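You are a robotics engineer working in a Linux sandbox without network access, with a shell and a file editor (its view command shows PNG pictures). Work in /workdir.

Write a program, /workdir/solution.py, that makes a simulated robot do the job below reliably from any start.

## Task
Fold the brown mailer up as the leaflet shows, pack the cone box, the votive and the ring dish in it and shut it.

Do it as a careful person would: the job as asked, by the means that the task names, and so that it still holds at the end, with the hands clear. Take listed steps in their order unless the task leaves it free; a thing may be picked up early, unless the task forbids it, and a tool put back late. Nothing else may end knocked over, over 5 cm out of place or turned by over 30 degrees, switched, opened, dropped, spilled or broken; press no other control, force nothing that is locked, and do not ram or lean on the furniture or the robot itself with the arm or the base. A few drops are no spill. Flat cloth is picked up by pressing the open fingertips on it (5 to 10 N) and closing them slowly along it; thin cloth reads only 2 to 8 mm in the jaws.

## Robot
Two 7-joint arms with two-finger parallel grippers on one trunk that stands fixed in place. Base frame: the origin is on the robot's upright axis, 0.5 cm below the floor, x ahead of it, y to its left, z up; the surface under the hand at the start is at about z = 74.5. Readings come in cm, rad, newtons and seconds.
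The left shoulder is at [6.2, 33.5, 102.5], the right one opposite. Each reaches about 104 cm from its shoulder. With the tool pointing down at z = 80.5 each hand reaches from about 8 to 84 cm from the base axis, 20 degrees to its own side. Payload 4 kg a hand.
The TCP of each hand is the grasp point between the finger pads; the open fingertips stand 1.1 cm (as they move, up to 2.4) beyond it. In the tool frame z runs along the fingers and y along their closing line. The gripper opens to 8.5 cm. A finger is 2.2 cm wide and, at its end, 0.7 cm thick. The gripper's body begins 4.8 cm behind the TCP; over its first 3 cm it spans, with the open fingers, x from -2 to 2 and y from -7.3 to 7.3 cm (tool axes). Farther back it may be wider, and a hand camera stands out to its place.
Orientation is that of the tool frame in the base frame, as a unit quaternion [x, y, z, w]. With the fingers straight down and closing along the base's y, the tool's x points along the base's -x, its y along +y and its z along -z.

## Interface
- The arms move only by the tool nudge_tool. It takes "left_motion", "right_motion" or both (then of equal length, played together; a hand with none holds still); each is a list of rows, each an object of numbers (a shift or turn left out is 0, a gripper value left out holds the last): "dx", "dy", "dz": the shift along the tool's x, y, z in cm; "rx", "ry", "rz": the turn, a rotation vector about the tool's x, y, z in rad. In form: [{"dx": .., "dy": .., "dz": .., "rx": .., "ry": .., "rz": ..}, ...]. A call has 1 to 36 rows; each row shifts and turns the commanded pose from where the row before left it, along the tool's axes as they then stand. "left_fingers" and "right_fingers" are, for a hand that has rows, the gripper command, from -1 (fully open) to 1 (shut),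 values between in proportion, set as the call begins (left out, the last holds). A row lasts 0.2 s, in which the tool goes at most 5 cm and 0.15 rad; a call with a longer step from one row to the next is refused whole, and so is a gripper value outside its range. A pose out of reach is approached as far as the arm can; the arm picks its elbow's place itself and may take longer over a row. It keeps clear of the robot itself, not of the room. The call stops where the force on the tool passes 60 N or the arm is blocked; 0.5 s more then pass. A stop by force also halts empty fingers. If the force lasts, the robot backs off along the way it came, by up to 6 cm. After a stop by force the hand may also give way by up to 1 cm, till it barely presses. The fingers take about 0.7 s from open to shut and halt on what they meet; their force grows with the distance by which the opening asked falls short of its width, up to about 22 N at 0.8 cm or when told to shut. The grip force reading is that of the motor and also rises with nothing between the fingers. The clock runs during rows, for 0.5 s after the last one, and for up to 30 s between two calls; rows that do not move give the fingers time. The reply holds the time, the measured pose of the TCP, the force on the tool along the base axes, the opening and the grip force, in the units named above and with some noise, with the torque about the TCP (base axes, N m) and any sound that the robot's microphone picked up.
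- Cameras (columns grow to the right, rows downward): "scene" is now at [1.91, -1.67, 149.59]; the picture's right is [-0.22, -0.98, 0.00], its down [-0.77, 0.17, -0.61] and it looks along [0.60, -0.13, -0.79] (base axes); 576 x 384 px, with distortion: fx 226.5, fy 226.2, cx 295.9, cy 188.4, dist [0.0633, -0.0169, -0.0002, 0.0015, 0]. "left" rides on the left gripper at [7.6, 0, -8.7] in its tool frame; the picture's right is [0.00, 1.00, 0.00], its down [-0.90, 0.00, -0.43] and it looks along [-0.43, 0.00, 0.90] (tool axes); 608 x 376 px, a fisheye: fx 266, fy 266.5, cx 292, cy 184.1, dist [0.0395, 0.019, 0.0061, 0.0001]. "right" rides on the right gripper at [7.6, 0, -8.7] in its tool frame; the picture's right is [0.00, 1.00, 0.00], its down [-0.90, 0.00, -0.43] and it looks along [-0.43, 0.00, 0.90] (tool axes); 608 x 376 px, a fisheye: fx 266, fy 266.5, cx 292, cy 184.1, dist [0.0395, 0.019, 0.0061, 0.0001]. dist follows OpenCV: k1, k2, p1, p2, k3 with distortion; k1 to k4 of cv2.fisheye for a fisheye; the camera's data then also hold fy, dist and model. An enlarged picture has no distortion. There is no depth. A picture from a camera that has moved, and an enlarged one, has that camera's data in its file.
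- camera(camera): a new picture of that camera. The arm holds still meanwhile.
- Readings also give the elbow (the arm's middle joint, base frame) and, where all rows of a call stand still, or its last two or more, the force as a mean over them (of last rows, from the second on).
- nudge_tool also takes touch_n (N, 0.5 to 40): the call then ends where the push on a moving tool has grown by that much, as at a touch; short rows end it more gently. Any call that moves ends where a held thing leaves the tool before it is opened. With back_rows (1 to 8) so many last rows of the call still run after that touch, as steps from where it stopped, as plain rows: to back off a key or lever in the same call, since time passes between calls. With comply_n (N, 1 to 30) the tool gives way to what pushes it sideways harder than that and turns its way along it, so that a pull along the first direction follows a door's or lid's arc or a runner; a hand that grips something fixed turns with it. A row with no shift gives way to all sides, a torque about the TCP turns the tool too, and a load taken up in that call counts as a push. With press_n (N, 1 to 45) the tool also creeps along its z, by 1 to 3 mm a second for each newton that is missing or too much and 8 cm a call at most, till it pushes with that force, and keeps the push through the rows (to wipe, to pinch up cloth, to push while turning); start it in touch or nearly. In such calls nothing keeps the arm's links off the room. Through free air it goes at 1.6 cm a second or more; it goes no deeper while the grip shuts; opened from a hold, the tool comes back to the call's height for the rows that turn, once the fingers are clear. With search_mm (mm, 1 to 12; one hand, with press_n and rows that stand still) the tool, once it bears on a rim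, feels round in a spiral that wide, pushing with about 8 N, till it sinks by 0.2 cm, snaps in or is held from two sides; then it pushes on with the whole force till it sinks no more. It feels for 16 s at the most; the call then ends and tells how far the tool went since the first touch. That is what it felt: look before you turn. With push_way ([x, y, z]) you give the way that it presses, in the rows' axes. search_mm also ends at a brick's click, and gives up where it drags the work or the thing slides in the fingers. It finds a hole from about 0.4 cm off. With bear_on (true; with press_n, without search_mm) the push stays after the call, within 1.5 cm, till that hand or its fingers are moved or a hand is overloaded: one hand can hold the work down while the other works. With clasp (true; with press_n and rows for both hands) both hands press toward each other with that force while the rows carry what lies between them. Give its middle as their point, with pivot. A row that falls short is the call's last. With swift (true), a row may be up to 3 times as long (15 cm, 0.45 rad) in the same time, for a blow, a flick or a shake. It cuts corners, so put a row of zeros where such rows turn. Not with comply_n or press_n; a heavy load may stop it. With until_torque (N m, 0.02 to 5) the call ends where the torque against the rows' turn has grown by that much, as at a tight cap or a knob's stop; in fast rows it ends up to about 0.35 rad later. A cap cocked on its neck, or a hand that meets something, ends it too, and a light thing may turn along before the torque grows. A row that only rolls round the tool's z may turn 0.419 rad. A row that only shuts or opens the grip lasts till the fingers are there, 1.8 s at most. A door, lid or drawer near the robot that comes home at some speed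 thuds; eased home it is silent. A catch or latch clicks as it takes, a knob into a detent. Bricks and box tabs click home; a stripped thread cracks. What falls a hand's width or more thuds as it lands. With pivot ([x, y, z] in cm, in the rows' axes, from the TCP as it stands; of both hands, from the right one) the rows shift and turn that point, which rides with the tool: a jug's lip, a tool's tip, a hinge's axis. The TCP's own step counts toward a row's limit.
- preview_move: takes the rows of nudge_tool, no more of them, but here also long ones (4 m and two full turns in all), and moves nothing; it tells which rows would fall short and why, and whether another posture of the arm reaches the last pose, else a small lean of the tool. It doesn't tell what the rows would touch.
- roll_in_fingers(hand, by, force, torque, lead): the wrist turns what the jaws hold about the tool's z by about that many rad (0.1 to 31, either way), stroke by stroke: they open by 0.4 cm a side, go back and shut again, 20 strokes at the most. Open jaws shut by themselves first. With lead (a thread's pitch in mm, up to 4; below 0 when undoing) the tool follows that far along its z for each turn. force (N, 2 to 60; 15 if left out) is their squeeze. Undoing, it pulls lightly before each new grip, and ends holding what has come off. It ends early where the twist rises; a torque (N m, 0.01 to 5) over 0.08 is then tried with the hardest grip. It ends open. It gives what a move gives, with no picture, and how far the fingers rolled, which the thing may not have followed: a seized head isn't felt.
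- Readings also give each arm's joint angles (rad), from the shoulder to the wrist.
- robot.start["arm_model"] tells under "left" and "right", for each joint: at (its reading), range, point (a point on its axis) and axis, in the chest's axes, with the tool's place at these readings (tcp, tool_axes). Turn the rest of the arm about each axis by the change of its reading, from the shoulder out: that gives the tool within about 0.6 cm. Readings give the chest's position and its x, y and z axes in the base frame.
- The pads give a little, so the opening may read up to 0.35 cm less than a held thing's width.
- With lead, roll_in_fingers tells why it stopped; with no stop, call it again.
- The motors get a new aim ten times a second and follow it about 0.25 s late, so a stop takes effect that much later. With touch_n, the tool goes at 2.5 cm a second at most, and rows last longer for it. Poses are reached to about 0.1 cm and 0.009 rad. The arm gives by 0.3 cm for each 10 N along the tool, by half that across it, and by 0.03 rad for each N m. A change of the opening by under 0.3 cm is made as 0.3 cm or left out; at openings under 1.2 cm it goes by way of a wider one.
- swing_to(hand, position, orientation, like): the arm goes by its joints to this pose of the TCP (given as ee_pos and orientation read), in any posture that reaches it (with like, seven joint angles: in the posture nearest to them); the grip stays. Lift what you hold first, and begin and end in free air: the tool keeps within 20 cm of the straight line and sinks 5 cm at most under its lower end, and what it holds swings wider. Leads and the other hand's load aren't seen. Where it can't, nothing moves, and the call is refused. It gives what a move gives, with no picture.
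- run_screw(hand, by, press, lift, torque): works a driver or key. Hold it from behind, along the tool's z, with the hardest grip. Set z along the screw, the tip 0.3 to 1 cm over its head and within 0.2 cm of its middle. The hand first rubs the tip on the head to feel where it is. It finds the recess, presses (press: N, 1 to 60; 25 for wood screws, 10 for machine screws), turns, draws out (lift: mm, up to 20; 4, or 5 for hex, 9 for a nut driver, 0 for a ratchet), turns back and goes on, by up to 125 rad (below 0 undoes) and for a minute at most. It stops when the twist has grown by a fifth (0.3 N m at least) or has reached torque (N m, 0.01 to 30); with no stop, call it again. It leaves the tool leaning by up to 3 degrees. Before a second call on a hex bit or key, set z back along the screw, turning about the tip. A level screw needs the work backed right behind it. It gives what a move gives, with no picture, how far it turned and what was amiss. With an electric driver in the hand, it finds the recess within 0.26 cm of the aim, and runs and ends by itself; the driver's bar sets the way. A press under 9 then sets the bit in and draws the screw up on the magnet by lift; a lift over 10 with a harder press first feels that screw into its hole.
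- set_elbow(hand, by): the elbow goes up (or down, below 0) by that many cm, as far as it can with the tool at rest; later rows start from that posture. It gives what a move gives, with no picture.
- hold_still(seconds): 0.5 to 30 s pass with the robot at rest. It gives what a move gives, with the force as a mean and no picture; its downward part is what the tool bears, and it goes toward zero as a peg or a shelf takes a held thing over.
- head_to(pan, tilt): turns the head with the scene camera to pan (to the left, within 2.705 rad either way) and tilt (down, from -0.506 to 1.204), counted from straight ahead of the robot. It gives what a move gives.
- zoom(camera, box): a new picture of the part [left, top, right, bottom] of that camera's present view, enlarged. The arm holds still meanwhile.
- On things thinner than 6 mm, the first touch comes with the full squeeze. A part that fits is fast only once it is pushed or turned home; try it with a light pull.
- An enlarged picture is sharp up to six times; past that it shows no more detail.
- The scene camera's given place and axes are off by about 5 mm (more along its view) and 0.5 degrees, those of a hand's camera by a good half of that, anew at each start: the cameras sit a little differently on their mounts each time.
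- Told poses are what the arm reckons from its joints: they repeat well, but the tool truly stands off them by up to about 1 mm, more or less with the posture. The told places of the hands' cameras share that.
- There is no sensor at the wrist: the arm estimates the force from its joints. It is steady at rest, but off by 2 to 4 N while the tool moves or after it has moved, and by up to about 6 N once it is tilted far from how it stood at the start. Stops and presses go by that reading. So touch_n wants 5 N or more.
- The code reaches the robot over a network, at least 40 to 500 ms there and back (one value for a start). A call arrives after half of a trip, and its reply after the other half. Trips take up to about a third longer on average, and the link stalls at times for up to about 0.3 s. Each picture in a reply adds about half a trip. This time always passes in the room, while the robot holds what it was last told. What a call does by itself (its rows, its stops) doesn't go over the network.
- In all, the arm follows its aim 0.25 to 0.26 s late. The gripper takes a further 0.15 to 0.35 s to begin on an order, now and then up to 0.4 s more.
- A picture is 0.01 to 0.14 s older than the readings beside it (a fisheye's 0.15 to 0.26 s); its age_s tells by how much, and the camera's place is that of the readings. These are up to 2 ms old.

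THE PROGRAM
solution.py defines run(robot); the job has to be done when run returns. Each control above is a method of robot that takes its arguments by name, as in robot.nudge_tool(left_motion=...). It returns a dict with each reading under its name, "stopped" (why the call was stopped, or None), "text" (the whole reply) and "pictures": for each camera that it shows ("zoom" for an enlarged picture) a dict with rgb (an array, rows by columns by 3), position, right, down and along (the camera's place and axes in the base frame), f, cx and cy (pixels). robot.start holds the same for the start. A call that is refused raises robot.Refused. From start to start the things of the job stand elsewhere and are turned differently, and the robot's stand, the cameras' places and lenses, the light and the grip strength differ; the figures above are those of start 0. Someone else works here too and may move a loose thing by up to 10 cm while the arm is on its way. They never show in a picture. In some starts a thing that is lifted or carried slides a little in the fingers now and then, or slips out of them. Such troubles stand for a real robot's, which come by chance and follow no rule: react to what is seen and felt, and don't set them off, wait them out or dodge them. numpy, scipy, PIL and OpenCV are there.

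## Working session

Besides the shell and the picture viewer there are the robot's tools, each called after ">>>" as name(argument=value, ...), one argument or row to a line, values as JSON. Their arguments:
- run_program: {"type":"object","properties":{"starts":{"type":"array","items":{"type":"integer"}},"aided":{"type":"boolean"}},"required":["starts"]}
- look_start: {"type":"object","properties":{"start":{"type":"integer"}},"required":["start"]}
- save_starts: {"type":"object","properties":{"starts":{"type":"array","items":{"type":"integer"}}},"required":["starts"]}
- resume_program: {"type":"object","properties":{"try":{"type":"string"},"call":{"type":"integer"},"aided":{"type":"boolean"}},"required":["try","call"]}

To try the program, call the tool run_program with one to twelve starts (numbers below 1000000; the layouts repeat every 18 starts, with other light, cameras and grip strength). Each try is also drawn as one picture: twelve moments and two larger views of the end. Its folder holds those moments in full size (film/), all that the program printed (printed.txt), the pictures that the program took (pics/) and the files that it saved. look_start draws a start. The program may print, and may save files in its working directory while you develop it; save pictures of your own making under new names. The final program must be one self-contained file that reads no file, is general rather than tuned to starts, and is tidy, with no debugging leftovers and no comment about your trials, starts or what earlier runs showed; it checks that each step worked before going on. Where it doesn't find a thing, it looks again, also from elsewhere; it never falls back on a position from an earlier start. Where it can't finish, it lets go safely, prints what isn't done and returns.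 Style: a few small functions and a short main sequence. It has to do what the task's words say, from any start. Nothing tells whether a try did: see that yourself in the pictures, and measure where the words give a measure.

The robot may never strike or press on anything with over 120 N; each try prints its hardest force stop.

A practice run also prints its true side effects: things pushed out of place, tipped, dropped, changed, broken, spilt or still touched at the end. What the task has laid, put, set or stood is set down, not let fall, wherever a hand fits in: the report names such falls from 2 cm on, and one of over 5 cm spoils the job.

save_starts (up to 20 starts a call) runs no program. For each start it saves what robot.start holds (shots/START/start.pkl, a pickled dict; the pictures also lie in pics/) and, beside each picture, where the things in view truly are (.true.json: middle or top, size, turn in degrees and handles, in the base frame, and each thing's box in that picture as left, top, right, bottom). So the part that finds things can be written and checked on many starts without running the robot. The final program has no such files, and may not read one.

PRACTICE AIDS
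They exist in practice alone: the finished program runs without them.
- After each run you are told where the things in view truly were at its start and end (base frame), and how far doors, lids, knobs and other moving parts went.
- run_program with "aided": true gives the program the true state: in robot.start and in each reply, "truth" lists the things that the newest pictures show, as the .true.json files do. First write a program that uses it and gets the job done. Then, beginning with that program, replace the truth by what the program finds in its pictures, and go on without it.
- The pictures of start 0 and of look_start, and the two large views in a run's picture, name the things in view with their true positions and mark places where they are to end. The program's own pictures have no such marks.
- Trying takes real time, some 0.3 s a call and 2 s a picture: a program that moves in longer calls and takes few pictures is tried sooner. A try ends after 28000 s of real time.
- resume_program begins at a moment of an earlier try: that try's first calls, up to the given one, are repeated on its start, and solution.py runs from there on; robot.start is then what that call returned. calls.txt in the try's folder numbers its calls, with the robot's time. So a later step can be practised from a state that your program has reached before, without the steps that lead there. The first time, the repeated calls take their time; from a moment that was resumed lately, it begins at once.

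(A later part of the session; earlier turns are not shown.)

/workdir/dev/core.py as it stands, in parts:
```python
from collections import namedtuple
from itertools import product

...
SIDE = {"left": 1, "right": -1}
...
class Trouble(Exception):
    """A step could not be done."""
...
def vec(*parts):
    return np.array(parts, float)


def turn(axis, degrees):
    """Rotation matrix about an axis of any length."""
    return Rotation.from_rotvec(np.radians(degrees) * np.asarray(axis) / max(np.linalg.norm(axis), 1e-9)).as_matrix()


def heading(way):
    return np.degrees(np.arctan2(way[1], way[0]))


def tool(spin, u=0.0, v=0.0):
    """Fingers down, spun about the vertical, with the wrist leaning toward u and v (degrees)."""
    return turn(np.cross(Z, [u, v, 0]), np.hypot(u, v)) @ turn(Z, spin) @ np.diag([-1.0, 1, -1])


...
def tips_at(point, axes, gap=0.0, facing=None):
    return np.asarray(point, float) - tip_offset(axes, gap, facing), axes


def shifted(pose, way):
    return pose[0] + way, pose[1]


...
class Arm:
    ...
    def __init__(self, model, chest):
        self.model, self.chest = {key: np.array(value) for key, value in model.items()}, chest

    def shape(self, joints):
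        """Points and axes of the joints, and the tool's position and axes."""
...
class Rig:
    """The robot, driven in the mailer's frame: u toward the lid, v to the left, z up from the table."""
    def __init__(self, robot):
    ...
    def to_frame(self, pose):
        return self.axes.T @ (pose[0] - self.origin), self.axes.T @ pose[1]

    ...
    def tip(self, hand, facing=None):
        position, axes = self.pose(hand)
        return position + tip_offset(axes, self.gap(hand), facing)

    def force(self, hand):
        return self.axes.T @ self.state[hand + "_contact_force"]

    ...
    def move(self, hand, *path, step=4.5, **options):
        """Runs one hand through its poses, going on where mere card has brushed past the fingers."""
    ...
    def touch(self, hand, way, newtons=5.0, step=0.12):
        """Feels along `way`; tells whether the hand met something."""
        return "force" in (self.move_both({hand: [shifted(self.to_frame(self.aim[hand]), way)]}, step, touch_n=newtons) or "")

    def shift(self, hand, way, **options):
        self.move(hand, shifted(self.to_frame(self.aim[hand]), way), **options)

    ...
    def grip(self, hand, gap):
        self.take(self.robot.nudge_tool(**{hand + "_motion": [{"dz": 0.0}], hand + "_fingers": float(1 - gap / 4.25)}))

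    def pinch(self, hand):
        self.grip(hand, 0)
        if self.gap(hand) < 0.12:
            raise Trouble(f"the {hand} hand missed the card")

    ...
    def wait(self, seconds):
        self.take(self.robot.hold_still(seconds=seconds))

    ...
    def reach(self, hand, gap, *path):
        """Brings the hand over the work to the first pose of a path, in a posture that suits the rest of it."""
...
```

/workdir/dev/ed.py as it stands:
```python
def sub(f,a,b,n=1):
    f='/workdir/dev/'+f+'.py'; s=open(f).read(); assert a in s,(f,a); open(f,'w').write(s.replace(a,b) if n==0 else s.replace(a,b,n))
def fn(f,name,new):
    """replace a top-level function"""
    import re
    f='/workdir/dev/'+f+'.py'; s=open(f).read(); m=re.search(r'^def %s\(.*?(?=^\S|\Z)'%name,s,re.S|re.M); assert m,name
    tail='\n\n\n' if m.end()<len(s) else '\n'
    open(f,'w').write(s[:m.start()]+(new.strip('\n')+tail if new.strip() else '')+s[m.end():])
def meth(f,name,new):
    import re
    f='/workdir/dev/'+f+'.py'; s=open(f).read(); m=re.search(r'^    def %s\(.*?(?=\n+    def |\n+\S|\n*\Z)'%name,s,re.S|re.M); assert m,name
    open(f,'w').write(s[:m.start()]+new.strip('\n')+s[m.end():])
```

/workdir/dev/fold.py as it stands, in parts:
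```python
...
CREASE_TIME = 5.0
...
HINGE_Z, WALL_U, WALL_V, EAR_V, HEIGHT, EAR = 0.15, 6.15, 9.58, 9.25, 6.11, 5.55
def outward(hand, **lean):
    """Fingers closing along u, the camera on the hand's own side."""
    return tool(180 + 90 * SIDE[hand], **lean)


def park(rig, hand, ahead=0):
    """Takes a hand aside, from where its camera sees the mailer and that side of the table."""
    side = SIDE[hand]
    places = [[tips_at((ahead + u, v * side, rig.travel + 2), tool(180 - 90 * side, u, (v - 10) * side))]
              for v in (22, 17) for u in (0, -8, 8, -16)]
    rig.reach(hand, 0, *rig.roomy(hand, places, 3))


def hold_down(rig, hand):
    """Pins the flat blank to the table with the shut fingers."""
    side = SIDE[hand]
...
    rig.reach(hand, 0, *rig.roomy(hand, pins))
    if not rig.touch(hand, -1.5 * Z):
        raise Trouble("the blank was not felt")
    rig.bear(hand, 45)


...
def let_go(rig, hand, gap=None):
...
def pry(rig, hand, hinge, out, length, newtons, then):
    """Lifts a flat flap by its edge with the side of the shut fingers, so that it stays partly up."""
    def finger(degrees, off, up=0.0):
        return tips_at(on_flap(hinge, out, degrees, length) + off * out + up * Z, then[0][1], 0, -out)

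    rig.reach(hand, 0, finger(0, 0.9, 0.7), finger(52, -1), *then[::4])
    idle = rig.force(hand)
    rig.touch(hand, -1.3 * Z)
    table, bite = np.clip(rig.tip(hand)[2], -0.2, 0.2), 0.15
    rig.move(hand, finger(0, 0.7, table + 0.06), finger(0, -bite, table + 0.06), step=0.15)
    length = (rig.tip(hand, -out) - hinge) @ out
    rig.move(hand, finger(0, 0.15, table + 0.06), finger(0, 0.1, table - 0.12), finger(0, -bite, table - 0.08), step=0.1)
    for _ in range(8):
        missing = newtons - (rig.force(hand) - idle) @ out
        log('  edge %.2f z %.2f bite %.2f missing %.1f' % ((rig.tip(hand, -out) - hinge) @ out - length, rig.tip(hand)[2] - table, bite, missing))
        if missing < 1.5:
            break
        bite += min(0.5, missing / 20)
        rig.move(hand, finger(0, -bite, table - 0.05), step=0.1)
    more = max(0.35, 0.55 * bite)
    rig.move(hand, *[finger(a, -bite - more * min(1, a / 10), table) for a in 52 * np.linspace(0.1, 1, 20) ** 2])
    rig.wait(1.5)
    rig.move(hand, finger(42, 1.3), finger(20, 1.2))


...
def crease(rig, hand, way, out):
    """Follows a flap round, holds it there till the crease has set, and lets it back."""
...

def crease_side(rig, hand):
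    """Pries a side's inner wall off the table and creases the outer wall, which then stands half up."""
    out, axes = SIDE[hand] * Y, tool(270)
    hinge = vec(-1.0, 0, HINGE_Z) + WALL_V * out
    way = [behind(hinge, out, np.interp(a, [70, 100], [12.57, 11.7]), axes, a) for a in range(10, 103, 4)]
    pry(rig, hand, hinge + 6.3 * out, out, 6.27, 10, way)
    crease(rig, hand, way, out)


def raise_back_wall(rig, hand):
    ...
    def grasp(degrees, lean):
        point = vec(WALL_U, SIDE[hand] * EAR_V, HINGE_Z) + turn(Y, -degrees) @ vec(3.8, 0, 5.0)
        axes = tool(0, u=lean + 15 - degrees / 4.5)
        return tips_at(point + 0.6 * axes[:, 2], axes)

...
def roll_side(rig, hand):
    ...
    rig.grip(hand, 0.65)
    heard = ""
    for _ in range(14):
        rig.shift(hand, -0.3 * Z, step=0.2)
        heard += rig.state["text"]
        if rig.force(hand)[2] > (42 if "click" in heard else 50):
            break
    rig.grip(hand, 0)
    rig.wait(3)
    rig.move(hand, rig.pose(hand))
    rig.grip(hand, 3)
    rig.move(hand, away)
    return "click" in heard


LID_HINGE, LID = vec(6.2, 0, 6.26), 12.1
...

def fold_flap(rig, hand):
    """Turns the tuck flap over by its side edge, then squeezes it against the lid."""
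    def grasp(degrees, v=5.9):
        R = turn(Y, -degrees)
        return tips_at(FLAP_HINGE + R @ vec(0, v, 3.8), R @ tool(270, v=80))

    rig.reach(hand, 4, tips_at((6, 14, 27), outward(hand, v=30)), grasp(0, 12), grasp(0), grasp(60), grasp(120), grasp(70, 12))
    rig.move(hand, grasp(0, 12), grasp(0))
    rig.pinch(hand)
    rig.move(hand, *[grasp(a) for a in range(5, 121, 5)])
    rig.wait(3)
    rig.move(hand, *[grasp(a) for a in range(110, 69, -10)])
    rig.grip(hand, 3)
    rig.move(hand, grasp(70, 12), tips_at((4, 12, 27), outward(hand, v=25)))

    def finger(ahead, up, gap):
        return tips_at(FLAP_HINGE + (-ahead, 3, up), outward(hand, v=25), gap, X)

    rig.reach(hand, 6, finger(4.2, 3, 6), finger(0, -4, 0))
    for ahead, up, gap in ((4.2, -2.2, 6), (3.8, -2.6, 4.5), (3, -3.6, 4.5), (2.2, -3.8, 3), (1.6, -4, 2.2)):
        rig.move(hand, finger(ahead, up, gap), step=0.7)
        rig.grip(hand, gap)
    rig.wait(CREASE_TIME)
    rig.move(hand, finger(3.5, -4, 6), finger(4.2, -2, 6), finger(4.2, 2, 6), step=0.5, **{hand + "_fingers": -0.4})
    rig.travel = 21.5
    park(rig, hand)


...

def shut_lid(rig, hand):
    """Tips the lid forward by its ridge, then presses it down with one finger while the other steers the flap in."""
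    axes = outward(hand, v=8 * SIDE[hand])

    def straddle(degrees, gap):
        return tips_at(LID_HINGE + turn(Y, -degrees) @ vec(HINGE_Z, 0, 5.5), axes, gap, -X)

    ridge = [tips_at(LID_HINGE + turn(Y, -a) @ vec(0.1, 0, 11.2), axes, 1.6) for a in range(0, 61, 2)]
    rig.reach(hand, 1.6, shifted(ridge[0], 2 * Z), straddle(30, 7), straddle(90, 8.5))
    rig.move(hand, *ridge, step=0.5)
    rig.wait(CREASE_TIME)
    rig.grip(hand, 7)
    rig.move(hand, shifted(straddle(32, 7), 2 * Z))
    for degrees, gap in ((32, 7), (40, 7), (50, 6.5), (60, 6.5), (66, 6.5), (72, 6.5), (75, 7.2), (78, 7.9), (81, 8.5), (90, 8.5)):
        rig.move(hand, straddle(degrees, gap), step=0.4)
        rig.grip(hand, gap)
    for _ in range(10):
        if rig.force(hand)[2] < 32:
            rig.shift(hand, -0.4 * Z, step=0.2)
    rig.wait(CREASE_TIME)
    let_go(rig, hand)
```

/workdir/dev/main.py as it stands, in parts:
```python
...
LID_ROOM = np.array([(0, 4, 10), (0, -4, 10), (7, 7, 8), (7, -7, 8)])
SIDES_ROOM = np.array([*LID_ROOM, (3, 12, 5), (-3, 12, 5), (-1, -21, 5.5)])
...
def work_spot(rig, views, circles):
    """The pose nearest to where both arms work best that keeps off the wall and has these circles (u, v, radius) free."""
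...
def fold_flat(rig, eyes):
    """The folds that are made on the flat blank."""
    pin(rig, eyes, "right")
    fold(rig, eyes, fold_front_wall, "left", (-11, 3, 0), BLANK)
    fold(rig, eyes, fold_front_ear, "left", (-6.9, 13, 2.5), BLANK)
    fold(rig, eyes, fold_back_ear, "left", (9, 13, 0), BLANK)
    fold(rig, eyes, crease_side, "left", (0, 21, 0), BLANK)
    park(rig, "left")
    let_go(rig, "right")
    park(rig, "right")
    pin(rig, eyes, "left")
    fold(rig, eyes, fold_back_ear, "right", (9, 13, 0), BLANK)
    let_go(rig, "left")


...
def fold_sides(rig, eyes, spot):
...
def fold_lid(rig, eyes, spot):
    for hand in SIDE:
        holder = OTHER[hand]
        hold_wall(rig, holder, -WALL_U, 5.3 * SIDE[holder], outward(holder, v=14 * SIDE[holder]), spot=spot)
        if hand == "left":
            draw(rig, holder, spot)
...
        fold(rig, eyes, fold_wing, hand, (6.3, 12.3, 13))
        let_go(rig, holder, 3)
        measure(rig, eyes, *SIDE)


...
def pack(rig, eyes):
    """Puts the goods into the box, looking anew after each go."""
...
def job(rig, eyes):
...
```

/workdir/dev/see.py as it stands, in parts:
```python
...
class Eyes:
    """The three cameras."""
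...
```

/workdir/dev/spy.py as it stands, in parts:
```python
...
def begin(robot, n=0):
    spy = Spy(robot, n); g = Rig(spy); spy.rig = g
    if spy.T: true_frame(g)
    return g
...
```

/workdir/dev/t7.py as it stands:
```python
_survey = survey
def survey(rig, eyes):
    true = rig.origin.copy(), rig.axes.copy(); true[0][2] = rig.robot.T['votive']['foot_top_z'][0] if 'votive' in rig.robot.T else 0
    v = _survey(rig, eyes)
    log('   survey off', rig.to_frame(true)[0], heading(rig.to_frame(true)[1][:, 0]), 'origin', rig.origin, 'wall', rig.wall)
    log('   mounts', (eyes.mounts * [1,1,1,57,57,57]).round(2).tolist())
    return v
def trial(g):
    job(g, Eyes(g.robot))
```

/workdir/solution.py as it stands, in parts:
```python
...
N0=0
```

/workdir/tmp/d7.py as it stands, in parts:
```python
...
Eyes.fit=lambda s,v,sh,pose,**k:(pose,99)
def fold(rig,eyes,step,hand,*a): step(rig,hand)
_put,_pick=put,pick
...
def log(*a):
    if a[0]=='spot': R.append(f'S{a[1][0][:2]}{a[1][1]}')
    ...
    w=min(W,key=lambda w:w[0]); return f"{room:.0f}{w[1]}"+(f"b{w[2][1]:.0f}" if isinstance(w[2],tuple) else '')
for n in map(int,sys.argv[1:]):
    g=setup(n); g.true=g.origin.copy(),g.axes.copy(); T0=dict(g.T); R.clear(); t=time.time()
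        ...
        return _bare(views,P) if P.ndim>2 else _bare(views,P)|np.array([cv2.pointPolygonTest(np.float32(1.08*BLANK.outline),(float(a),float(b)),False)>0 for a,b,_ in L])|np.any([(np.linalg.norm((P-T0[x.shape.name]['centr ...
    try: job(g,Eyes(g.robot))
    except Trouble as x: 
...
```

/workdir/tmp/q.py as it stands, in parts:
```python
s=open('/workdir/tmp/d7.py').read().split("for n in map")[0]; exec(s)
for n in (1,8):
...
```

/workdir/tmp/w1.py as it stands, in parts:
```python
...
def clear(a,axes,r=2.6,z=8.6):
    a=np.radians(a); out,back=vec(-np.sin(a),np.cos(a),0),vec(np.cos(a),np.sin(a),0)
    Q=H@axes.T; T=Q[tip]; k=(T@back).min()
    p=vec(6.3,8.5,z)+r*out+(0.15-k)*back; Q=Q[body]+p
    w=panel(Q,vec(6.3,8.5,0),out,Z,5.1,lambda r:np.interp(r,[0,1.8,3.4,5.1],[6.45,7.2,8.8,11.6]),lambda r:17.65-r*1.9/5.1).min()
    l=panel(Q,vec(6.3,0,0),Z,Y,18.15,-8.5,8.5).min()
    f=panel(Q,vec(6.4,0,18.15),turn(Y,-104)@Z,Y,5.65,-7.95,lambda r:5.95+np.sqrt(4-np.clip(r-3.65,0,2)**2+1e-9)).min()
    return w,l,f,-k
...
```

>>> run_program(
  starts=[1,10,8,21],
  aided=true,
)

```text
start 1: the program ran to its end; ended at 364 s after 147 calls; force stops 0; side effects: none; picture: runs/072_start1/film.png
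truly, at the start (base frame, cm): brown mailer middle [36.2, -20.2, 73.7], turned -128.0 degrees; cone box middle [62.1, -47.1, 74.6], turned -87.0 degrees; brown mailer inside top [36.5, -20.5, 73.9], turned -128.0 degrees; votive middle [62.3, -8.5, 74.7], turned -137.0 degrees; ring dish middle [40.0, -49.4, 74.5], turned 12.0 degrees; brown mailer right lid wing middle [44.2, -39.9, 73.7], turned to 0.0 degrees (shut 90.0, open 0.0); brown mailer right back ear middle [36.0, -35.3, 73.7], turned to 0.0 degrees (shut 90.0, open 0.0); brown mailer left front ear middle [36.3, -5.2, 73.7], turned to -0.0 degrees (shut 90.0, open 0.0); brown mailer left outer wall middle [43.9, -10.2, 73.7], turned to 0.0 degrees (shut 90.0, open 0.0); brown mailer left wall top middle [46.0, -7.5, 73.7], turned to 0.0 degrees (shut 90.0, open 0.0); brown mailer right inner wall middle [24.3, -35.5, 73.7], turned to 0.0 degrees (shut 90.0, open 0.0); brown mailer right wall top middle [26.4, -32.9, 73.7], turned to 0.0 degrees (shut 90.0, open 0.0); brown mailer lid middle [50.6, -31.4, 73.7], turned to -0.0 degrees (shut 90.0, open 0.0); brown mailer left inner wall middle [48.0, -4.9, 73.7], turned to 0.0 degrees (shut 90.0, open 0.0); brown mailer right outer wall middle [28.4, -30.2, 73.7], turned to 0.0 degrees (shut 90.0, open 0.0); brown mailer tuck flap middle [57.5, -36.7, 73.7], turned to -0.0 degrees (shut 90.0, open 0.0)
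truly, at the end (base frame, cm): brown mailer middle [36.6, -20.6, 73.7], turned -128.0 degrees; cone box middle [62.1, -47.1, 74.6], turned -87.0 degrees; brown mailer inside top [37.0, -20.8, 73.9], turned -128.0 degrees; votive middle [62.3, -8.5, 74.7], turned -137.0 degrees; ring dish middle [40.0, -49.4, 74.5], turned 12.0 degrees; brown mailer right back ear middle [38.2, -33.4, 76.5], turned to 90.8 degrees (shut 90.0, open 0.0); brown mailer back wall middle [43.9, -26.2, 73.7], turned to 0.0 degrees (shut 90.0, open 0.0); brown mailer front wall middle [31.3, -16.5, 76.7], turned to 79.6 degrees (shut 90.0, open 0.0); brown mailer left back ear middle [49.4, -18.9, 76.5], turned to 91.5 degrees (shut 90.0, open 0.0); brown mailer left front ear middle [39.2, -10.7, 77.1], turned to 86.8 degrees (shut 90.0, open 0.0); brown mailer right outer wall middle [28.9, -30.6, 73.7], turned to 0.0 degrees (shut 90.0, open 0.0); brown mailer right wall top middle [26.8, -33.3, 73.7], turned to -0.0 degrees (shut 90.0, open 0.0); brown mailer right lid wing middle [44.6, -40.3, 73.7], turned to 0.0 degrees (shut 90.0, open 0.0); brown mailer right inner wall middle [24.8, -35.9, 73.7], turned to -0.0 degrees (shut 90.0, open 0.0); brown mailer right front ear middle [24.0, -25.9, 76.6], turned to -1.0 degrees (shut 90.0, open 0.0); brown mailer left outer wall middle [44.4, -10.6, 73.9], turned to 3.2 degrees (shut 90.0, open 0.0)
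truly, parts that move: brown mailer right lid wing turns from 90 (shut) to 0 (open) degrees: 0 at the start, 0 to 0 on the way, 0 at the end; brown mailer right back ear turns from 90 (shut) to 0 (open) degrees: 0 at the start, 0 to 155.2 on the way, 90.8 at the end; brown mailer left front ear turns from 90 (shut) to 0 (open) degrees: -0 at the start, -4.3 to 148.9 on the way, 86.8 at the end; brown mailer left outer wall turns from 90 (shut) to 0 (open) degrees: 0 at the start, 0 to 3.2 on the way, 3.2 at the end; brown mailer left wall top turns from 90 (shut) to 0 (open) degrees: 0 at the start, -0.9 to 11.9 on the way, -0.9 at the end; brown mailer right inner wall turns from 90 (shut) to 0 (open) degrees: 0 at the start, 0 to 0 on the way, -0 at the end; brown mailer right wall top turns from 90 (shut) to 0 (open) degrees: 0 at the start, 0 to 0 on the way, -0 at the end; brown mailer lid turns from 90 (shut) to 0 (open) degrees: -0 at the start, -0 to -0 on the way, -0 at the end

start 10: the program ran to its end; ended at 404 s after 146 calls; force stops 0; side effects: none; picture: runs/072_start10/film.png
truly, at the start (base frame, cm): brown mailer middle [55.3, 20.2, 73.5], turned -71.0 degrees; cone box middle [76.7, 5.9, 74.3], turned 61.0 degrees; brown mailer inside top [55.7, 20.3, 73.6], turned -71.0 degrees; votive middle [57.6, 50.2, 74.4], turned -74.0 degrees; ring dish middle [89.3, 14.1, 74.2], turned 92.0 degrees; brown mailer right front ear middle [50.5, 5.9, 73.5], turned to -0.0 degrees (shut 90.0, open 0.0); drain pin middle [45.8, 52.5, 76.1], turned -58.0 degrees; drain pin middle [41.7, 49.9, 76.1], turned -58.0 degrees; brown mailer right inner wall middle [61.5, 1.8, 73.5], turned to 0.0 degrees (shut 90.0, open 0.0); brown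 mailer right wall top middle [60.4, 5.0, 73.5], turned to 0.0 degrees (shut 90.0, open 0.0); brown mailer right outer wall middle [59.3, 8.2, 73.5], turned to 0.0 degrees (shut 90.0, open 0.0); thumb nut middle [53.7, 58.1, 74.2], turned 122.0 degrees; pin block middle [41.7, 49.9, 74.4], turned -58.0 degrees; planter core middle [42.8, 59.5, 75.5], turned 122.0 degrees; drain pin middle [37.7, 47.4, 76.1], turned -58.0 degrees; brown mailer front wall middle [46.6, 17.3, 73.5], turned to 0.0 degrees (shut 90.0, open 0.0)
truly, at the end (base frame, cm): brown mailer middle [57.4, 21.0, 73.5], turned -73.0 degrees; cone box middle [76.7, 5.9, 74.3], turned 61.0 degrees; brown mailer inside top [57.8, 21.1, 73.6], turned -73.0 degrees; votive middle [57.6, 50.2, 74.4], turned -74.0 degrees; ring dish middle [89.3, 14.1, 74.2], turned 92.0 degrees; brown mailer right back ear middle [68.8, 15.0, 76.2], turned to 92.7 degrees (shut 90.0, open 0.0); brown mailer back wall middle [66.2, 23.7, 73.5], turned to 0.0 degrees (shut 90.0, open 0.0); brown mailer front wall middle [51.0, 19.0, 76.5], turned to 78.6 degrees (shut 90.0, open 0.0); brown mailer left back ear middle [63.3, 32.4, 76.2], turned to 91.8 degrees (shut 90.0, open 0.0); brown mailer right outer wall middle [61.2, 8.9, 73.5], turned to 0.0 degrees (shut 90.0, open 0.0); brown mailer right wall top middle [62.2, 5.7, 73.5], turned to -0.0 degrees (shut 90.0, open 0.0); brown mailer left front ear middle [50.8, 28.7, 76.9], turned to 87.7 degrees (shut 90.0, open 0.0); brown mailer right inner wall middle [63.2, 2.5, 73.5], turned to -0.0 degrees (shut 90.0, open 0.0); brown mailer right lid wing middle [78.2, 16.2, 73.5], turned to 0.0 degrees (shut 90.0, open 0.0); brown mailer right front ear middle [54.5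, 7.5, 76.4], turned to -1.0 degrees (shut 90.0, open 0.0); brown mailer left outer wall middle [53.6, 33.0, 73.5], turned to 0.6 degrees (shut 90.0, open 0.0)
truly, parts that move: brown mailer right front ear turns from 90 (shut) to 0 (open) degrees: -0 at the start, -1 to -0 on the way, -1 at the end; brown mailer right inner wall turns from 90 (shut) to 0 (open) degrees: 0 at the start, 0 to 0 on the way, -0 at the end; brown mailer right wall top turns from 90 (shut) to 0 (open) degrees: 0 at the start, 0 to 0 on the way, -0 at the end; brown mailer right outer wall turns from 90 (shut) to 0 (open) degrees: 0 at the start, 0 to 0.1 on the way, 0 at the end; brown mailer front wall turns from 90 (shut) to 0 (open) degrees: 0 at the start, 0 to 134.7 on the way, 78.6 at the end; brown mailer left inner wall turns from 90 (shut) to 0 (open) degrees: 0 at the start, 0 to 50.3 on the way, 23.3 at the end; brown mailer left wall top turns from 90 (shut) to 0 (open) degrees: 0 at the start, -0.4 to 10.7 on the way, -0.4 at the end; brown mailer left outer wall turns from 90 (shut) to 0 (open) degrees: 0 at the start, 0 to 0.6 on the way, 0.6 at the end

start 8: the program ran to its end; ended at 387 s after 148 calls; force stops 0; side effects: none; picture: runs/072_start8/film.png
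truly, at the start (base frame, cm): brown mailer middle [33.3, -9.2, 73.2], turned -106.0 degrees; cone box middle [54.7, -34.8, 74.0], turned -14.0 degrees; brown mailer inside top [33.7, -9.3, 73.3], turned -106.0 degrees; votive middle [56.6, 5.5, 74.1], turned -136.0 degrees; ring dish middle [45.1, -40.0, 73.9], turned -51.0 degrees; brown mailer right inner wall middle [27.8, -27.7, 73.2], turned to 0.0 degrees (shut 90.0, open 0.0); brown mailer right back ear middle [38.6, -23.2, 73.2], turned to 0.0 degrees (shut 90.0, open 0.0); brown mailer right wall top middle [28.8, -24.6, 73.2], turned to 0.0 degrees (shut 90.0, open 0.0); brown mailer right lid wing middle [47.9, -24.7, 73.2], turned to 0.0 degrees (shut 90.0, open 0.0); brown mailer right outer wall middle [29.7, -21.3, 73.2], turned to 0.0 degrees (shut 90.0, open 0.0); brown mailer left outer wall middle [36.9, 3.0, 73.2], turned to 0.0 degrees (shut 90.0, open 0.0); brown mailer left wall top middle [37.8, 6.2, 73.2], turned to 0.0 degrees (shut 90.0, open 0.0); brown mailer left back ear middle [45.4, -0.3, 73.2], turned to 0.0 degrees (shut 90.0, open 0.0); brown mailer left inner wall middle [38.8, 9.4, 73.2], turned to 0.0 degrees (shut 90.0, open 0.0); brown mailer left front ear middle [28.0, 4.9, 73.2], turned to -0.0 degrees (shut 90.0, open 0.0); brown mailer back wall middle [42.1, -11.8, 73.2], turned to -0.0 degrees (shut 90.0, open 0.0)
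truly, at the end (base frame, cm): brown mailer middle [34.1, -9.2, 73.2], turned -107.0 degrees; cone box middle [54.7, -34.8, 74.0], turned -14.0 degrees; brown mailer inside top [34.5, -9.4, 73.3], turned -107.0 degrees; votive middle [56.6, 5.5, 74.1], turned -136.0 degrees; ring dish middle [45.1, -40.0, 73.9], turned -51.0 degrees; brown mailer right back ear middle [40.1, -20.6, 75.9], turned to 91.1 degrees (shut 90.0, open 0.0); brown mailer back wall middle [42.9, -11.9, 73.2], turned to -0.0 degrees (shut 90.0, open 0.0); brown mailer front wall middle [27.7, -7.3, 76.2], turned to 79.4 degrees (shut 90.0, open 0.0); brown mailer left back ear middle [45.4, -3.1, 75.9], turned to 91.9 degrees (shut 90.0, open 0.0); brown mailer left front ear middle [33.0, 0.9, 76.6], turned to 86.7 degrees (shut 90.0, open 0.0); brown mailer right outer wall middle [30.4, -21.4, 73.2], turned to 0.0 degrees (shut 90.0, open 0.0); brown mailer right wall top middle [29.5, -24.6, 73.2], turned to -0.0 degrees (shut 90.0, open 0.0); brown mailer right inner wall middle [28.5, -27.8, 73.2], turned to -0.0 degrees (shut 90.0, open 0.0); brown mailer right lid wing middle [48.6, -24.8, 73.2], turned to 0.0 degrees (shut 90.0, open 0.0); brown mailer left outer wall middle [37.6, 2.3, 75.0], turned to 36.8 degrees (shut 90.0, open 0.0); brown mailer right front ear middle [24.2, -18.8, 76.0], turned to -1.0 degrees (shut 90.0, open 0.0)
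truly, parts that move: brown mailer right inner wall turns from 90 (shut) to 0 (open) degrees: 0 at the start, 0 to 0 on the way, -0 at the end; brown mailer right back ear turns from 90 (shut) to 0 (open) degrees: 0 at the start, 0 to 156 on the way, 91.1 at the end; brown mailer right wall top turns from 90 (shut) to 0 (open) degrees: 0 at the start, 0 to 0 on the way, -0 at the end; brown mailer right lid wing turns from 90 (shut) to 0 (open) degrees: 0 at the start, 0 to 0 on the way, 0 at the end; brown mailer right outer wall turns from 90 (shut) to 0 (open) degrees: 0 at the start, 0 to 0 on the way, 0 at the end; brown mailer left outer wall turns from 90 (shut) to 0 (open) degrees: 0 at the start, 0 to 69.2 on the way, 36.8 at the end; brown mailer left wall top turns from 90 (shut) to 0 (open) degrees: 0 at the start, 0 to 14.2 on the way, 1.4 at the end; brown mailer left back ear turns from 90 (shut) to 0 (open) degrees: 0 at the start, 0 to 156.9 on the way, 91.9 at the end

start 21: the program ran to its end; ended at 370 s after 146 calls; force stops 0; side effects: none; picture: runs/072_start21/film.png
truly, at the start (base frame, cm): brown mailer middle [47.5, -6.5, 73.7], turned -77.0 degrees; cone box middle [65.1, -30.7, 74.6], turned -91.0 degrees; brown mailer inside top [47.9, -6.4, 73.9], turned -77.0 degrees; votive middle [73.3, 18.2, 74.7], turned 12.0 degrees; ring dish middle [73.1, -26.3, 74.5], turned 15.0 degrees; brown mailer left back ear middle [53.8, 7.2, 73.7], turned to 0.0 degrees (shut 90.0, open 0.0); brown mailer left wall top middle [44.0, 9.2, 73.7], turned to 0.0 degrees (shut 90.0, open 0.0); brown mailer left outer wall middle [44.8, 5.9, 73.7], turned to 0.0 degrees (shut 90.0, open 0.0); brown mailer left lid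 wing middle [63.1, 8.0, 73.7], turned to 0.0 degrees (shut 90.0, open 0.0); brown mailer left inner wall middle [43.3, 12.4, 73.7], turned to 0.0 degrees (shut 90.0, open 0.0); drain pin middle [53.0, 26.3, 76.4], turned -85.0 degrees; drain pin middle [48.3, 25.8, 76.4], turned -85.0 degrees; drain pin middle [43.5, 25.4, 76.4], turned -85.0 degrees; pin block middle [48.3, 25.8, 74.7], turned -85.0 degrees; brown mailer back wall middle [56.5, -4.5, 73.7], turned to -0.0 degrees (shut 90.0, open 0.0); brown mailer lid middle [65.3, -2.5, 73.7], turned to -0.0 degrees (shut 90.0, open 0.0)
truly, at the end (base frame, cm): brown mailer middle [49.0, -6.3, 73.7], turned -78.0 degrees; cone box middle [65.1, -30.7, 74.6], turned -91.0 degrees; brown mailer inside top [49.4, -6.2, 73.9], turned -78.0 degrees; votive middle [73.3, 18.2, 74.7], turned 12.0 degrees; ring dish middle [73.1, -26.3, 74.5], turned 15.0 degrees; brown mailer right back ear middle [59.8, -13.4, 76.5], turned to 91.1 degrees (shut 90.0, open 0.0); brown mailer back wall middle [58.0, -4.4, 73.7], turned to -0.0 degrees (shut 90.0, open 0.0); brown mailer front wall middle [42.4, -7.7, 76.7], turned to 78.6 degrees (shut 90.0, open 0.0); brown mailer left back ear middle [56.0, 4.6, 76.5], turned to 91.1 degrees (shut 90.0, open 0.0); brown mailer left front ear middle [43.1, 2.1, 77.1], turned to 85.4 degrees (shut 90.0, open 0.0); brown mailer right outer wall middle [51.6, -18.6, 73.7], turned to 0.0 degrees (shut 90.0, open 0.0); brown mailer right wall top middle [52.3, -22.0, 73.7], turned to -0.0 degrees (shut 90.0, open 0.0); brown mailer right lid wing middle [69.2, -13.0, 73.7], turned to 0.0 degrees (shut 90.0, open 0.0); brown mailer right inner wall middle [53.0, -25.2, 73.7], turned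 to 0.0 degrees (shut 90.0, open 0.0); brown mailer right front ear middle [44.9, -19.4, 76.6], turned to -1.3 degrees (shut 90.0, open 0.0); brown mailer left outer wall middle [46.4, 6.1, 73.7], turned to 0.0 degrees (shut 90.0, open 0.0)
truly, parts that move: brown mailer left back ear turns from 90 (shut) to 0 (open) degrees: 0 at the start, 0 to 156.1 on the way, 91.1 at the end; brown mailer left wall top turns from 90 (shut) to 0 (open) degrees: 0 at the start, 0 to 14.2 on the way, 0.7 at the end; brown mailer left outer wall turns from 90 (shut) to 0 (open) degrees: 0 at the start, 0 to 3.7 on the way, 0 at the end; brown mailer left lid wing turns from 90 (shut) to 0 (open) degrees: 0 at the start, 0 to 0 on the way, 0 at the end; brown mailer left inner wall turns from 90 (shut) to 0 (open) degrees: 0 at the start, 0 to 50 on the way, 24 at the end; brown mailer back wall turns from 90 (shut) to 0 (open) degrees: -0 at the start, -0 to -0 on the way, -0 at the end; brown mailer lid turns from 90 (shut) to 0 (open) degrees: -0 at the start, -0 to -0 on the way, -0 at the end; brown mailer left front ear turns from 90 (shut) to 0 (open) degrees: -0 at the start, -1.7 to 148 on the way, 85.4 at the end
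```

```bash
cd /workdir; dev/s; ls -l --time-style=full-iso runs/072*/log.txt runs/072*/pics/000_scene.png | cut -c30-
```

```text
;072_start1; search flat mailer [35. -19. 74.5] 0.69; search flat mailer [35. -20. 73.5] 0.72; pin [-0. 0.]; front_wall ok; front_ear ok; back_ear ok; crease_side -0.57; pin [-0.13 -0.28]; back_ear ok
072_start10; search flat mailer [55. 20. 74.5] 0.65; search flat mailer [56. 20. 73.25] 0.76; pin [0.19 0.18]; front_wall ok; front_ear ok; back_ear ok; crease_side -0.20; pin [0.08 -0.19]; back_ear ok
072_start21; search flat mailer [47. -6. 74.5] 0.77; search flat mailer [48. -6. 73.45] 0.82; pin [0. -0.03]; front_wall ok; front_ear ok; back_ear ok; crease_side 0.50; pin [0.12 0.15]; back_ear ok
072_start8; search flat mailer [33. -10. 74.5] 0.68; search flat mailer [34. -10. 72.97] 0.78; pin [0. 0.07]; front_wall ok; front_ear ok; back_ear ok; crease_side ok; pin [-0.1 -0.07]; back_ear ok;
79 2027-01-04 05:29:49.057385745 +0000 runs/072_start1/log.txt
11 1970-01-01 00:00:00.000000000 +0000 runs/072_start1/pics/000_scene.png
30 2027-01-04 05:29:44.761975752 +0000 runs/072_start10/log.txt
03 1970-01-01 00:00:00.000000000 +0000 runs/072_start10/pics/000_scene.png
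73 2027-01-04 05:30:05.567196873 +0000 runs/072_start21/log.txt
74 1970-01-01 00:00:00.000000000 +0000 runs/072_start21/pics/000_scene.png
00 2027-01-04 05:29:33.547240191 +0000 runs/072_start8/log.txt
69 1970-01-01 00:00:00.000000000 +0000 runs/072_start8/pics/000_scene.png
```

```bash
cd /workdir; f(){ dev/l $1 $2 | awk '/check fold_back_ear/{c++} c==1' | sed '/check crease/q' | cut -c1-160 | grep -v -E 'room|pry S|pry G'; }; f 72 10; f 72 8; f 71 3;  dev/l 72 10 | grep -E 'hold_down|pry|edge' | head -22 | cut -c1-150
```

```text
  check fold_back_ear -1.00
97 pry  l[-1.0,24.1,0.7]w0.00/25 F[-0,-1,1]
98 pry T l[-1.1,24.0,0.1]w0.00/25 F[-2,-2,2]
99 pry  l[-1.0,23.2,0.2]w0.00/20 F[1,1,0] M=0.2,0.0,0.2y0t0
100 pry  l[-1.0,23.2,0.1]w0.00/25 F[1,1,1] M=0.2,-0.2,0.2y0t0
  edge 0.00 z -0.01 bite 0.15 missing 7.8
101 pry  l[-1.0,23.2,0.1]w0.00/20 F[1,7,1] M=0.2,0.0,0.2y0t0
  edge -0.02 z -0.01 bite 0.54 missing 2.2
102 pry  l[-1.0,23.2,0.1]w0.00/21 F[1,8,1]
  edge -0.03 z -0.01 bite 0.65 missing 0.8
103 pry  l[-1.0,20.4,5.3]w0.00/20 F[-3,6,6] liw=48 lwt=11 M=0.2,-0.2,0.2y0t0
104 pry W l[-1.0,20.4,5.3]w0.00/20 F[-3,6,6] r[3.2,2.5,1.0]w0.00/20 F[4,-4,34] liw=50 lwt=9 M=0.2,0.0,0.2y0t0
105 pry  l[-1.0,24.2,2.1]w0.00/25 F[-1,-1,-0] liw=24 lwt=0
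106 crease  l[-0.9,8.8,10.5]w0.00/24 F[-1,0,-1] liw=23 low=1 M=0.0,0.0,0.2y0t0
107 crease W l[-0.9,8.8,10.5]w0.00/24 F[-1,1,-1] r[3.2,2.5,1.0]w0.00/20 F[3,-4,34]
108 crease  l[-1.1,20.9,7.4]w0.00/24 F[-0,-0,0]
109 crease  l[-1.0,21.1,11.0]w0.00/24 F[1,1,-0]
  check crease_side -0.20
  check fold_back_ear -1.00
99 pry  l[-1.1,24.2,0.6]w0.00/22 F[1,0,-0]
100 pry T l[-1.1,24.2,0.0]w0.00/22 F[1,-0,-1]
101 pry  l[-1.0,23.2,0.1]w0.00/23 F[0,2,0]
102 pry  l[-1.0,23.2,0.0]w0.00/18 F[1,3,2]
  edge -0.01 z -0.01 bite 0.15 missing 7.4
103 pry  l[-1.0,23.2,0.0]w0.00/18 F[0,7,3]
  edge -0.01 z 0.00 bite 0.52 missing 2.6
104 pry  l[-1.0,23.2,0.0]w0.00/18 F[1,10,4]
  edge -0.01 z 0.00 bite 0.65 missing 0.1
105 pry  l[-0.9,20.1,5.0]w0.00/18 F[-0,4,1] liw=48 low=1 lwt=14
106 pry W l[-0.9,20.0,5.0]w0.00/18 F[-0,3,1] r[3.4,2.5,0.9]w0.00/18 F[1,-7,44]
107 pry  l[-1.0,24.1,2.2]w0.00/23 F[0,1,-0] liw=23 low=0 lwt=1
108 crease  l[-0.9,8.6,10.4]w0.00/18 F[2,1,0] liw=57 low=69 lwt=13
109 crease W l[-0.9,8.6,10.4]w0.00/18 F[1,1,0] r[3.4,2.5,0.9]w0.00/18 F[1,-7,44]
110 crease  l[-1.0,20.9,7.4]w0.00/22 F[1,0,-0] liw=31 low=37 lwt=1
111 crease  l[-0.9,20.8,11.0]w0.00/22 F[1,0,-0]
  check crease_side -1.00
  check fold_back_ear -1.00
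107 pry  l[-1.0,24.1,0.7]w0.00/15 F[-1,1,0]
108 pry T l[-1.1,24.1,0.1]w0.00/14 F[-1,-1,1]
109 pry  l[-1.0,23.4,0.1]w0.00/16 F[-1,4,2]
110 pry  l[-1.0,23.5,0.1]w0.00/16 F[-1,2,3]
  edge -0.01 z -0.01 bite 0.15 missing 8.8
111 pry  l[-1.0,23.4,0.1]w0.00/16 F[-1,8,4]
  edge -0.01 z 0.00 bite 0.59 missing 2.7
112 pry  l[-1.0,23.4,0.1]w0.00/16 F[0,11,5]
  edge -0.01 z 0.00 bite 0.72 missing -0.3
113 pry  l[-1.0,20.1,5.3]w0.00/16 F[-1,3,3] liw=47 low=3 lwt=14
114 pry W l[-0.8,20.2,5.3]w0.00/16 F[-0,3,2] r[7.2,-1.7,0.6]w8.64/20 F[2,-0,39] M=0.0,0.0,0.2y-1t0
115 pry  l[-1.0,24.3,2.2]w0.00/15 F[-0,-1,0] liw=22 low=0 lwt=1
116 crease  l[-1.0,8.6,10.4]w0.00/16 F[-1,1,2] liw=54 low=73 lwt=13
117 crease W l[-0.9,8.6,10.4]w0.00/16 F[-1,1,2] r[7.2,-1.7,0.6]w8.64/20 F[2,-0,38] liw=53 lwt=12
118 crease  l[-1.0,20.9,7.4]w0.00/15 F[-0,-0,1] liw=29 low=39 lwt=1
119 crease  l[-0.9,20.8,11.0]w0.00/15 F[-1,-1,1]
  check crease_side -1.00
32 hold_down S r[3.5,2.7,11.0]w0.00/23 F[-2,-0,-1] M=0.0,0.0,0.2y0t0
33 hold_down  r[3.5,2.8,1.8]w0.00/23 F[-0,-3,-3]
34 hold_down T r[3.6,2.8,1.0]w0.00/20 F[-0,-2,0]
35 hold_down P r[3.7,2.8,1.0]w0.00/20 F[-11,-7,26] M=0.2,0.0,0.2y0t0
39 pry S l[-5.1,15.5,19.2]w0.00/25 F[1,0,0]
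40 pry S l[-10.1,8.7,15.1]w0.00/24 F[-1,0,-0] M=0.0,0.0,0.2y0t0
41 pry S l[-14.6,2.0,11.0]w0.00/24 F[-1,-0,-1]
42 pry  l[-14.3,1.9,0.7]w0.00/24 F[-1,-1,-0] M=-0.2,0.0,0.2y0t0
43 pry T l[-14.2,1.9,0.1]w0.00/25 F[-1,0,2]
44 pry  l[-13.4,2.0,0.2]w0.00/20 F[-2,-0,-0] M=0.0,0.0,0.2y0t0
45 pry  l[-13.5,2.0,0.1]w0.00/24 F[-2,1,5]
  edge 0.05 z 0.01 bite 0.15 missing 16.7
46 pry  l[-13.4,2.0,0.1]w0.00/20 F[-8,1,6]
  edge 0.00 z 0.01 bite 0.65 missing 10.7
47 pry  l[-13.2,2.0,0.1]w0.00/20 F[-13,1,8] M=0.2,0.0,0.2y0t0
  edge -0.00 z -0.00 bite 1.15 missing 6.1
48 pry  l[-13.2,2.1,0.1]w0.00/20 F[-15,0,9] M=0.0,0.0,0.2y-1t0
  edge 0.00 z 0.01 bite 1.46 missing 3.6
49 pry  l[-13.1,2.0,0.2]w0.00/20 F[-16,1,9] M=0.2,0.0,0.2y0t0
  edge -0.11 z 0.03 bite 1.64 missing 2.7
50 pry  l[-13.3,2.0,0.2]w0.00/20 F[-21,1,10] M=0.0,0.0,0.2y0t0
  edge -0.10 z 0.03 bite 1.77 missing -1.7
```

```bash
cd /workdir; cat > tmp/e.py <<'E'
exec(open('/workdir/dev/ed.py').read())
fn('fold','crease_side','''
def crease_side(rig, hand):
    """Pries a side's inner wall off the table and creases the outer wall, which then stands half up."""
    out = SIDE[hand] * Y
    arc = (7.5, 11, 14.5, 17.6, 19.3, 20.8, 22), (10.1, 9.7, 8.3, 6, 3, 0.9, 0.6)
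    way = [tips_at(v * out + (-1, 0, np.interp(v, *arc)), tool(270), 0, -out) for v in np.linspace(22, 7.5, 30)]
    pry(rig, hand, vec(-1, 0, HINGE_Z) + (WALL_V + 6.3) * out, out, 6.27, 10, way)
    crease(rig, hand, way, out)
''')
sub('fold','bite += min(0.5, missing / 20)','bite = min(bite + 0.5, bite + missing / 20, newtons / 8)')
sub('fold',"    rig.travel = 21.5\n    park(rig, hand)\n","    rig.travel = 21.5\n")
sub('fold',"    rig.wait(3)\n    rig.move(hand, *[grasp(a) for a in range(110","    rig.wait(2)\n    rig.pinch(hand)\n    rig.move(hand, *[grasp(a) for a in range(110")
fn('fold','shut_lid','''
def tip_lid(rig, hand):
    """Tips the lid forward by its ridge, so that it stays leaning."""
    way = [tips_at(LID_HINGE + turn(Y, -a) @ vec(0.1, 0, 11.2), outward(hand, v=8 * SIDE[hand]), 1.6) for a in range(0, 61, 2)]
    rig.reach(hand, 1.6, shifted(way[0], 2 * Z), way[-1])
    rig.move(hand, *way, step=0.5)
    rig.wait(CREASE_TIME)
    rig.grip(hand, 8.5)


def shut_lid(rig, hand):
    """Presses the leaning lid home with one finger while the other steers the flap in."""
    def straddle(degrees, gap, radius=5.5):
        return tips_at(LID_HINGE + turn(Y, -degrees) @ vec(HINGE_Z, 0, radius), outward(hand, v=8 * SIDE[hand]), gap, -X)

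    rig.reach(hand, 8.5, shifted(straddle(32, 8.5), 2 * Z), straddle(90, 8.5, 9))
    for degrees, gap in ((32, 7), (50, 6.5), (61, 6.5), (72, 6.5), (75, 7.2), (78, 7.9), (81, 8.5)):
        rig.move(hand, straddle(degrees, gap), step=0.4)
        rig.grip(hand, gap)
    rig.move(hand, straddle(88, 8.5), straddle(88, 8.5, 9), step=0.4)
    for _ in range(8):
        if rig.force(hand)[2] < 30:
            rig.shift(hand, -0.4 * Z, step=0.2)
    rig.wait(CREASE_TIME)
    park(rig, hand)
''')
sub('main','            fold(rig, eyes, fold_flap, hand, (6.45, 5, 22))\n','            fold_flap(rig, hand)\n')
sub('main','crease_side, "left", (0, 21, 0)','crease_side, "left", (0, 18, 0)')
fn('main','job','''
def withdraw(rig, hand):
    """Sets down what the hand may hold, opens it and lifts it clear."""
    with suppress(Trouble, rig.robot.Refused):
        if rig.gap(hand) > 0.4 and rig.state[hand + "_grasp_force"] > 10:
            rig.touch(hand, -rig.tip(hand)[2] * Z, step=0.4)
        let_go(rig, hand, min(8.5, rig.gap(hand) + 1.5))


def run(robot):
    rig, eyes = Rig(robot), Eyes(robot)
    undone = ["folding the mailer", "packing the goods", "shutting the lid"]
    try:
        views = survey(rig, eyes)
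        sides_spot, lid_spot = (work_spot(rig, views, circles) for circles in (SIDES_ROOM, LID_ROOM))
        fold_flat(rig, eyes)
        fold_sides(rig, eyes, sides_spot)
        undone.pop(0)
        pack(rig, eyes)
        undone.pop(0)
        fold_lid(rig, eyes, lid_spot)
        tip_lid(rig, "left")
        fold(rig, eyes, shut_lid, "left", (-5, -9.5, 8.3))
        print("The mailer is folded, packed and shut.")
    except (Trouble, robot.Refused) as trouble:
        print(f"Not done: {', '.join(undone)} ({trouble}).")
        for hand in SIDE:
            withdraw(rig, hand)
''')
sub('core','from itertools','from contextlib import suppress\nfrom itertools')
fn('spy','run','''
_run, _init = run, Rig.__init__
def _i(s, robot):
    _init(s, robot); robot.rig = s
    if robot.T and N0 == 0: s.true = vec(*robot.T['brown mailer']['centre']), turn(Z, robot.T['brown mailer']['yaw'] + 90)
Rig.__init__ = _i
def _t(s, text): Exception.__init__(s, text); log('Trouble:', text, '/'.join(f.name for f in traceback.extract_stack()[-6:-1]))
Trouble.__init__ = _t
def run(robot):
    g = begin(robot, N0)
    try: trial(g)
    except Exception: log('Error', traceback.format_exc()[-700:])
''')
open('/workdir/dev/t7.py','w').write('''
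def trial(g):
    _run(g.robot)
    log('END', *[f'{a}={b}' for a, b in g.robot.shown.items()])
''')
s=open('/workdir/tmp/d7.py').read().replace("try: job(g,Eyes(g.robot))","try: job(g,Eyes(g.robot))").replace("def fold(rig","""def job(g,e):
    v=survey(g,e); a,b=(work_spot(g,v,c) for c in (SIDES_ROOM,LID_ROOM)); log('spot',(a[0],round(heading(a[1][:,0])))); fold_flat(g,e); fold_sides(g,e,a); pack(g,e); fold_lid(g,e,b); tip_lid(g,'left'); shut_lid(g,'left')
def fold(rig""",1); open('/workdir/tmp/d7.py','w').write(s)
E
python3 tmp/e.py; dev/d18 | sed 's/roll_side.r 0.2 (other, (0.2, 15, 11.0));//; s/worst -0.1 fold.*//; s/front_ear.l 0.3 (other, (0.3, 14, 14.0));//'
```

```text
0 [47 -16] > [53 -5] 5 S[53 -8]5   
1 [36 -20] > [47 -9] 5 S[47 -9]5  worst -20.0 lock_side/<genexpr>/roll_side.l ('other', (3.4, 14.0, 15.0))
2 [40 -21] > [53 -6] 5 S[53 -6]5   pick.r 0.5 (wall, (0.5, 7.0)); [cone r [-1 -40] y32 l10 STAGE [-3 -17]] 
3 [48 -6] > [53 -4] 5 S[53 -4]5   
4 [46 -16] > [53 -9] 5 S[53 -9]5   
5 [45 -10] > [53 -4] 5 S[53 -4]5   
6 [40 -19] > [53 -13] 5 S[50 -13]5   pick.r 0.3 (mast, (0.3, 2.0)); 
7 [47 -19] > [53 -4] 5 S[53 -4]5   [cone r [-3 -43] y92 l15 STAGE [-13 0]] 
8 [33 -9] > [52 -13] 5 S[49 -12]0   
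9 [43 -7] > [53 -6] 5 S[53 -6]5   
10 [55 20] > [56 10] 5 S[56 12]15  back_ear.r -1.0 (other, (-1, 13, 13.0)); roll_side.r 0.0 (mast, (0, 2.0)); worst -1.3 fold/fold_back_ear/crease.r ('other', (-1.3, 13.0, 13.0))
11 [43 -7] > [53 -4] 5 S[53 -4]5   
12 [56 2] > [53 -4] 5 S[53 -2]5   
13 [56 2] > [53 -4] 5 S[53 -4]5   
14 [51 -19] > [53 -4] 5 S[53 -4]5  back_ear.l 0.0 (other, (0, 13, 13.0));  [cone r [-8 -40] y38 l10 STAGE [-3 -17]] worst -0.3 fold/fold_back_ear/crease.l ('other', (-0.3, 13.0, 13.0))
15 [52 -12] > [53 -4] 5 S[53 -4]5   
16 [38 -25] > [54 -13] 5 S[53 -16]5   
17 [44 -16] > [53 -4] 5 S[53 -4]5   
```

```bash
cd /workdir; cat > tmp/e.py <<'E'
exec(open('/workdir/dev/ed.py').read())
sub('fold','''    side = SIDE[hand]
    pins = [[tips_at((3.5, -2.7 * side, 1.8), turn(Z, a * side) @ outward(hand, v=36 * side))] for a in (0, -15, 15, 30)]''','''    v, lean = (1.5, 25) if hand == "left" else (2.6, -38)
    pins = [[tips_at((3.5, v, 1.8), turn(Z, a * SIDE[hand]) @ outward(hand, v=lean))] for a in (0, -15, 15, 30)]''')
sub('fold','''    if not rig.touch(hand, -1.5 * Z):
        raise Trouble("the blank''','''    if not rig.touch(hand, -2 * Z):
        raise Trouble("the blank''')
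E
python3 tmp/e.py; cat > tmp/q.py <<'E'
s=open('/workdir/tmp/d7.py').read().replace("for n in map","""_n=Dry.put
def p(s,h,P,Q,q):
    _n(s,h,P,Q,q); e=np.linalg.norm(s.arms[h].shape(np.array([q]))[2][0]-P)
    if e>0.1: print(h,np.array(q),round(e,2),s.rig.to_frame((vec(*P),Q))[0])
Dry.put=p
for n in map""")
exec(s)
E
python3 tmp/q.py 1 10| tail -12
```

```text
1 [ 36. -20.] > [47. -9.] 5 S[47. -9.]5 roll_side.r 0.2 (other, (0.2, 15, 11.0)); worst -20.0 lock_side/<genexpr>/roll_side.l ('other', (3.4, 14.0, 15.0))
10 [55. 20.] > [56. 10.] 5 S[56. 12.]15 roll_side.r 0.0 (mast, (0, 2.0)); worst -0.4 lock_side/<genexpr>/roll_side.r ('mast', (-0.4, 2.0))
```

```bash
cd /workdir; dev/b t7
```

```text
(no output)
```

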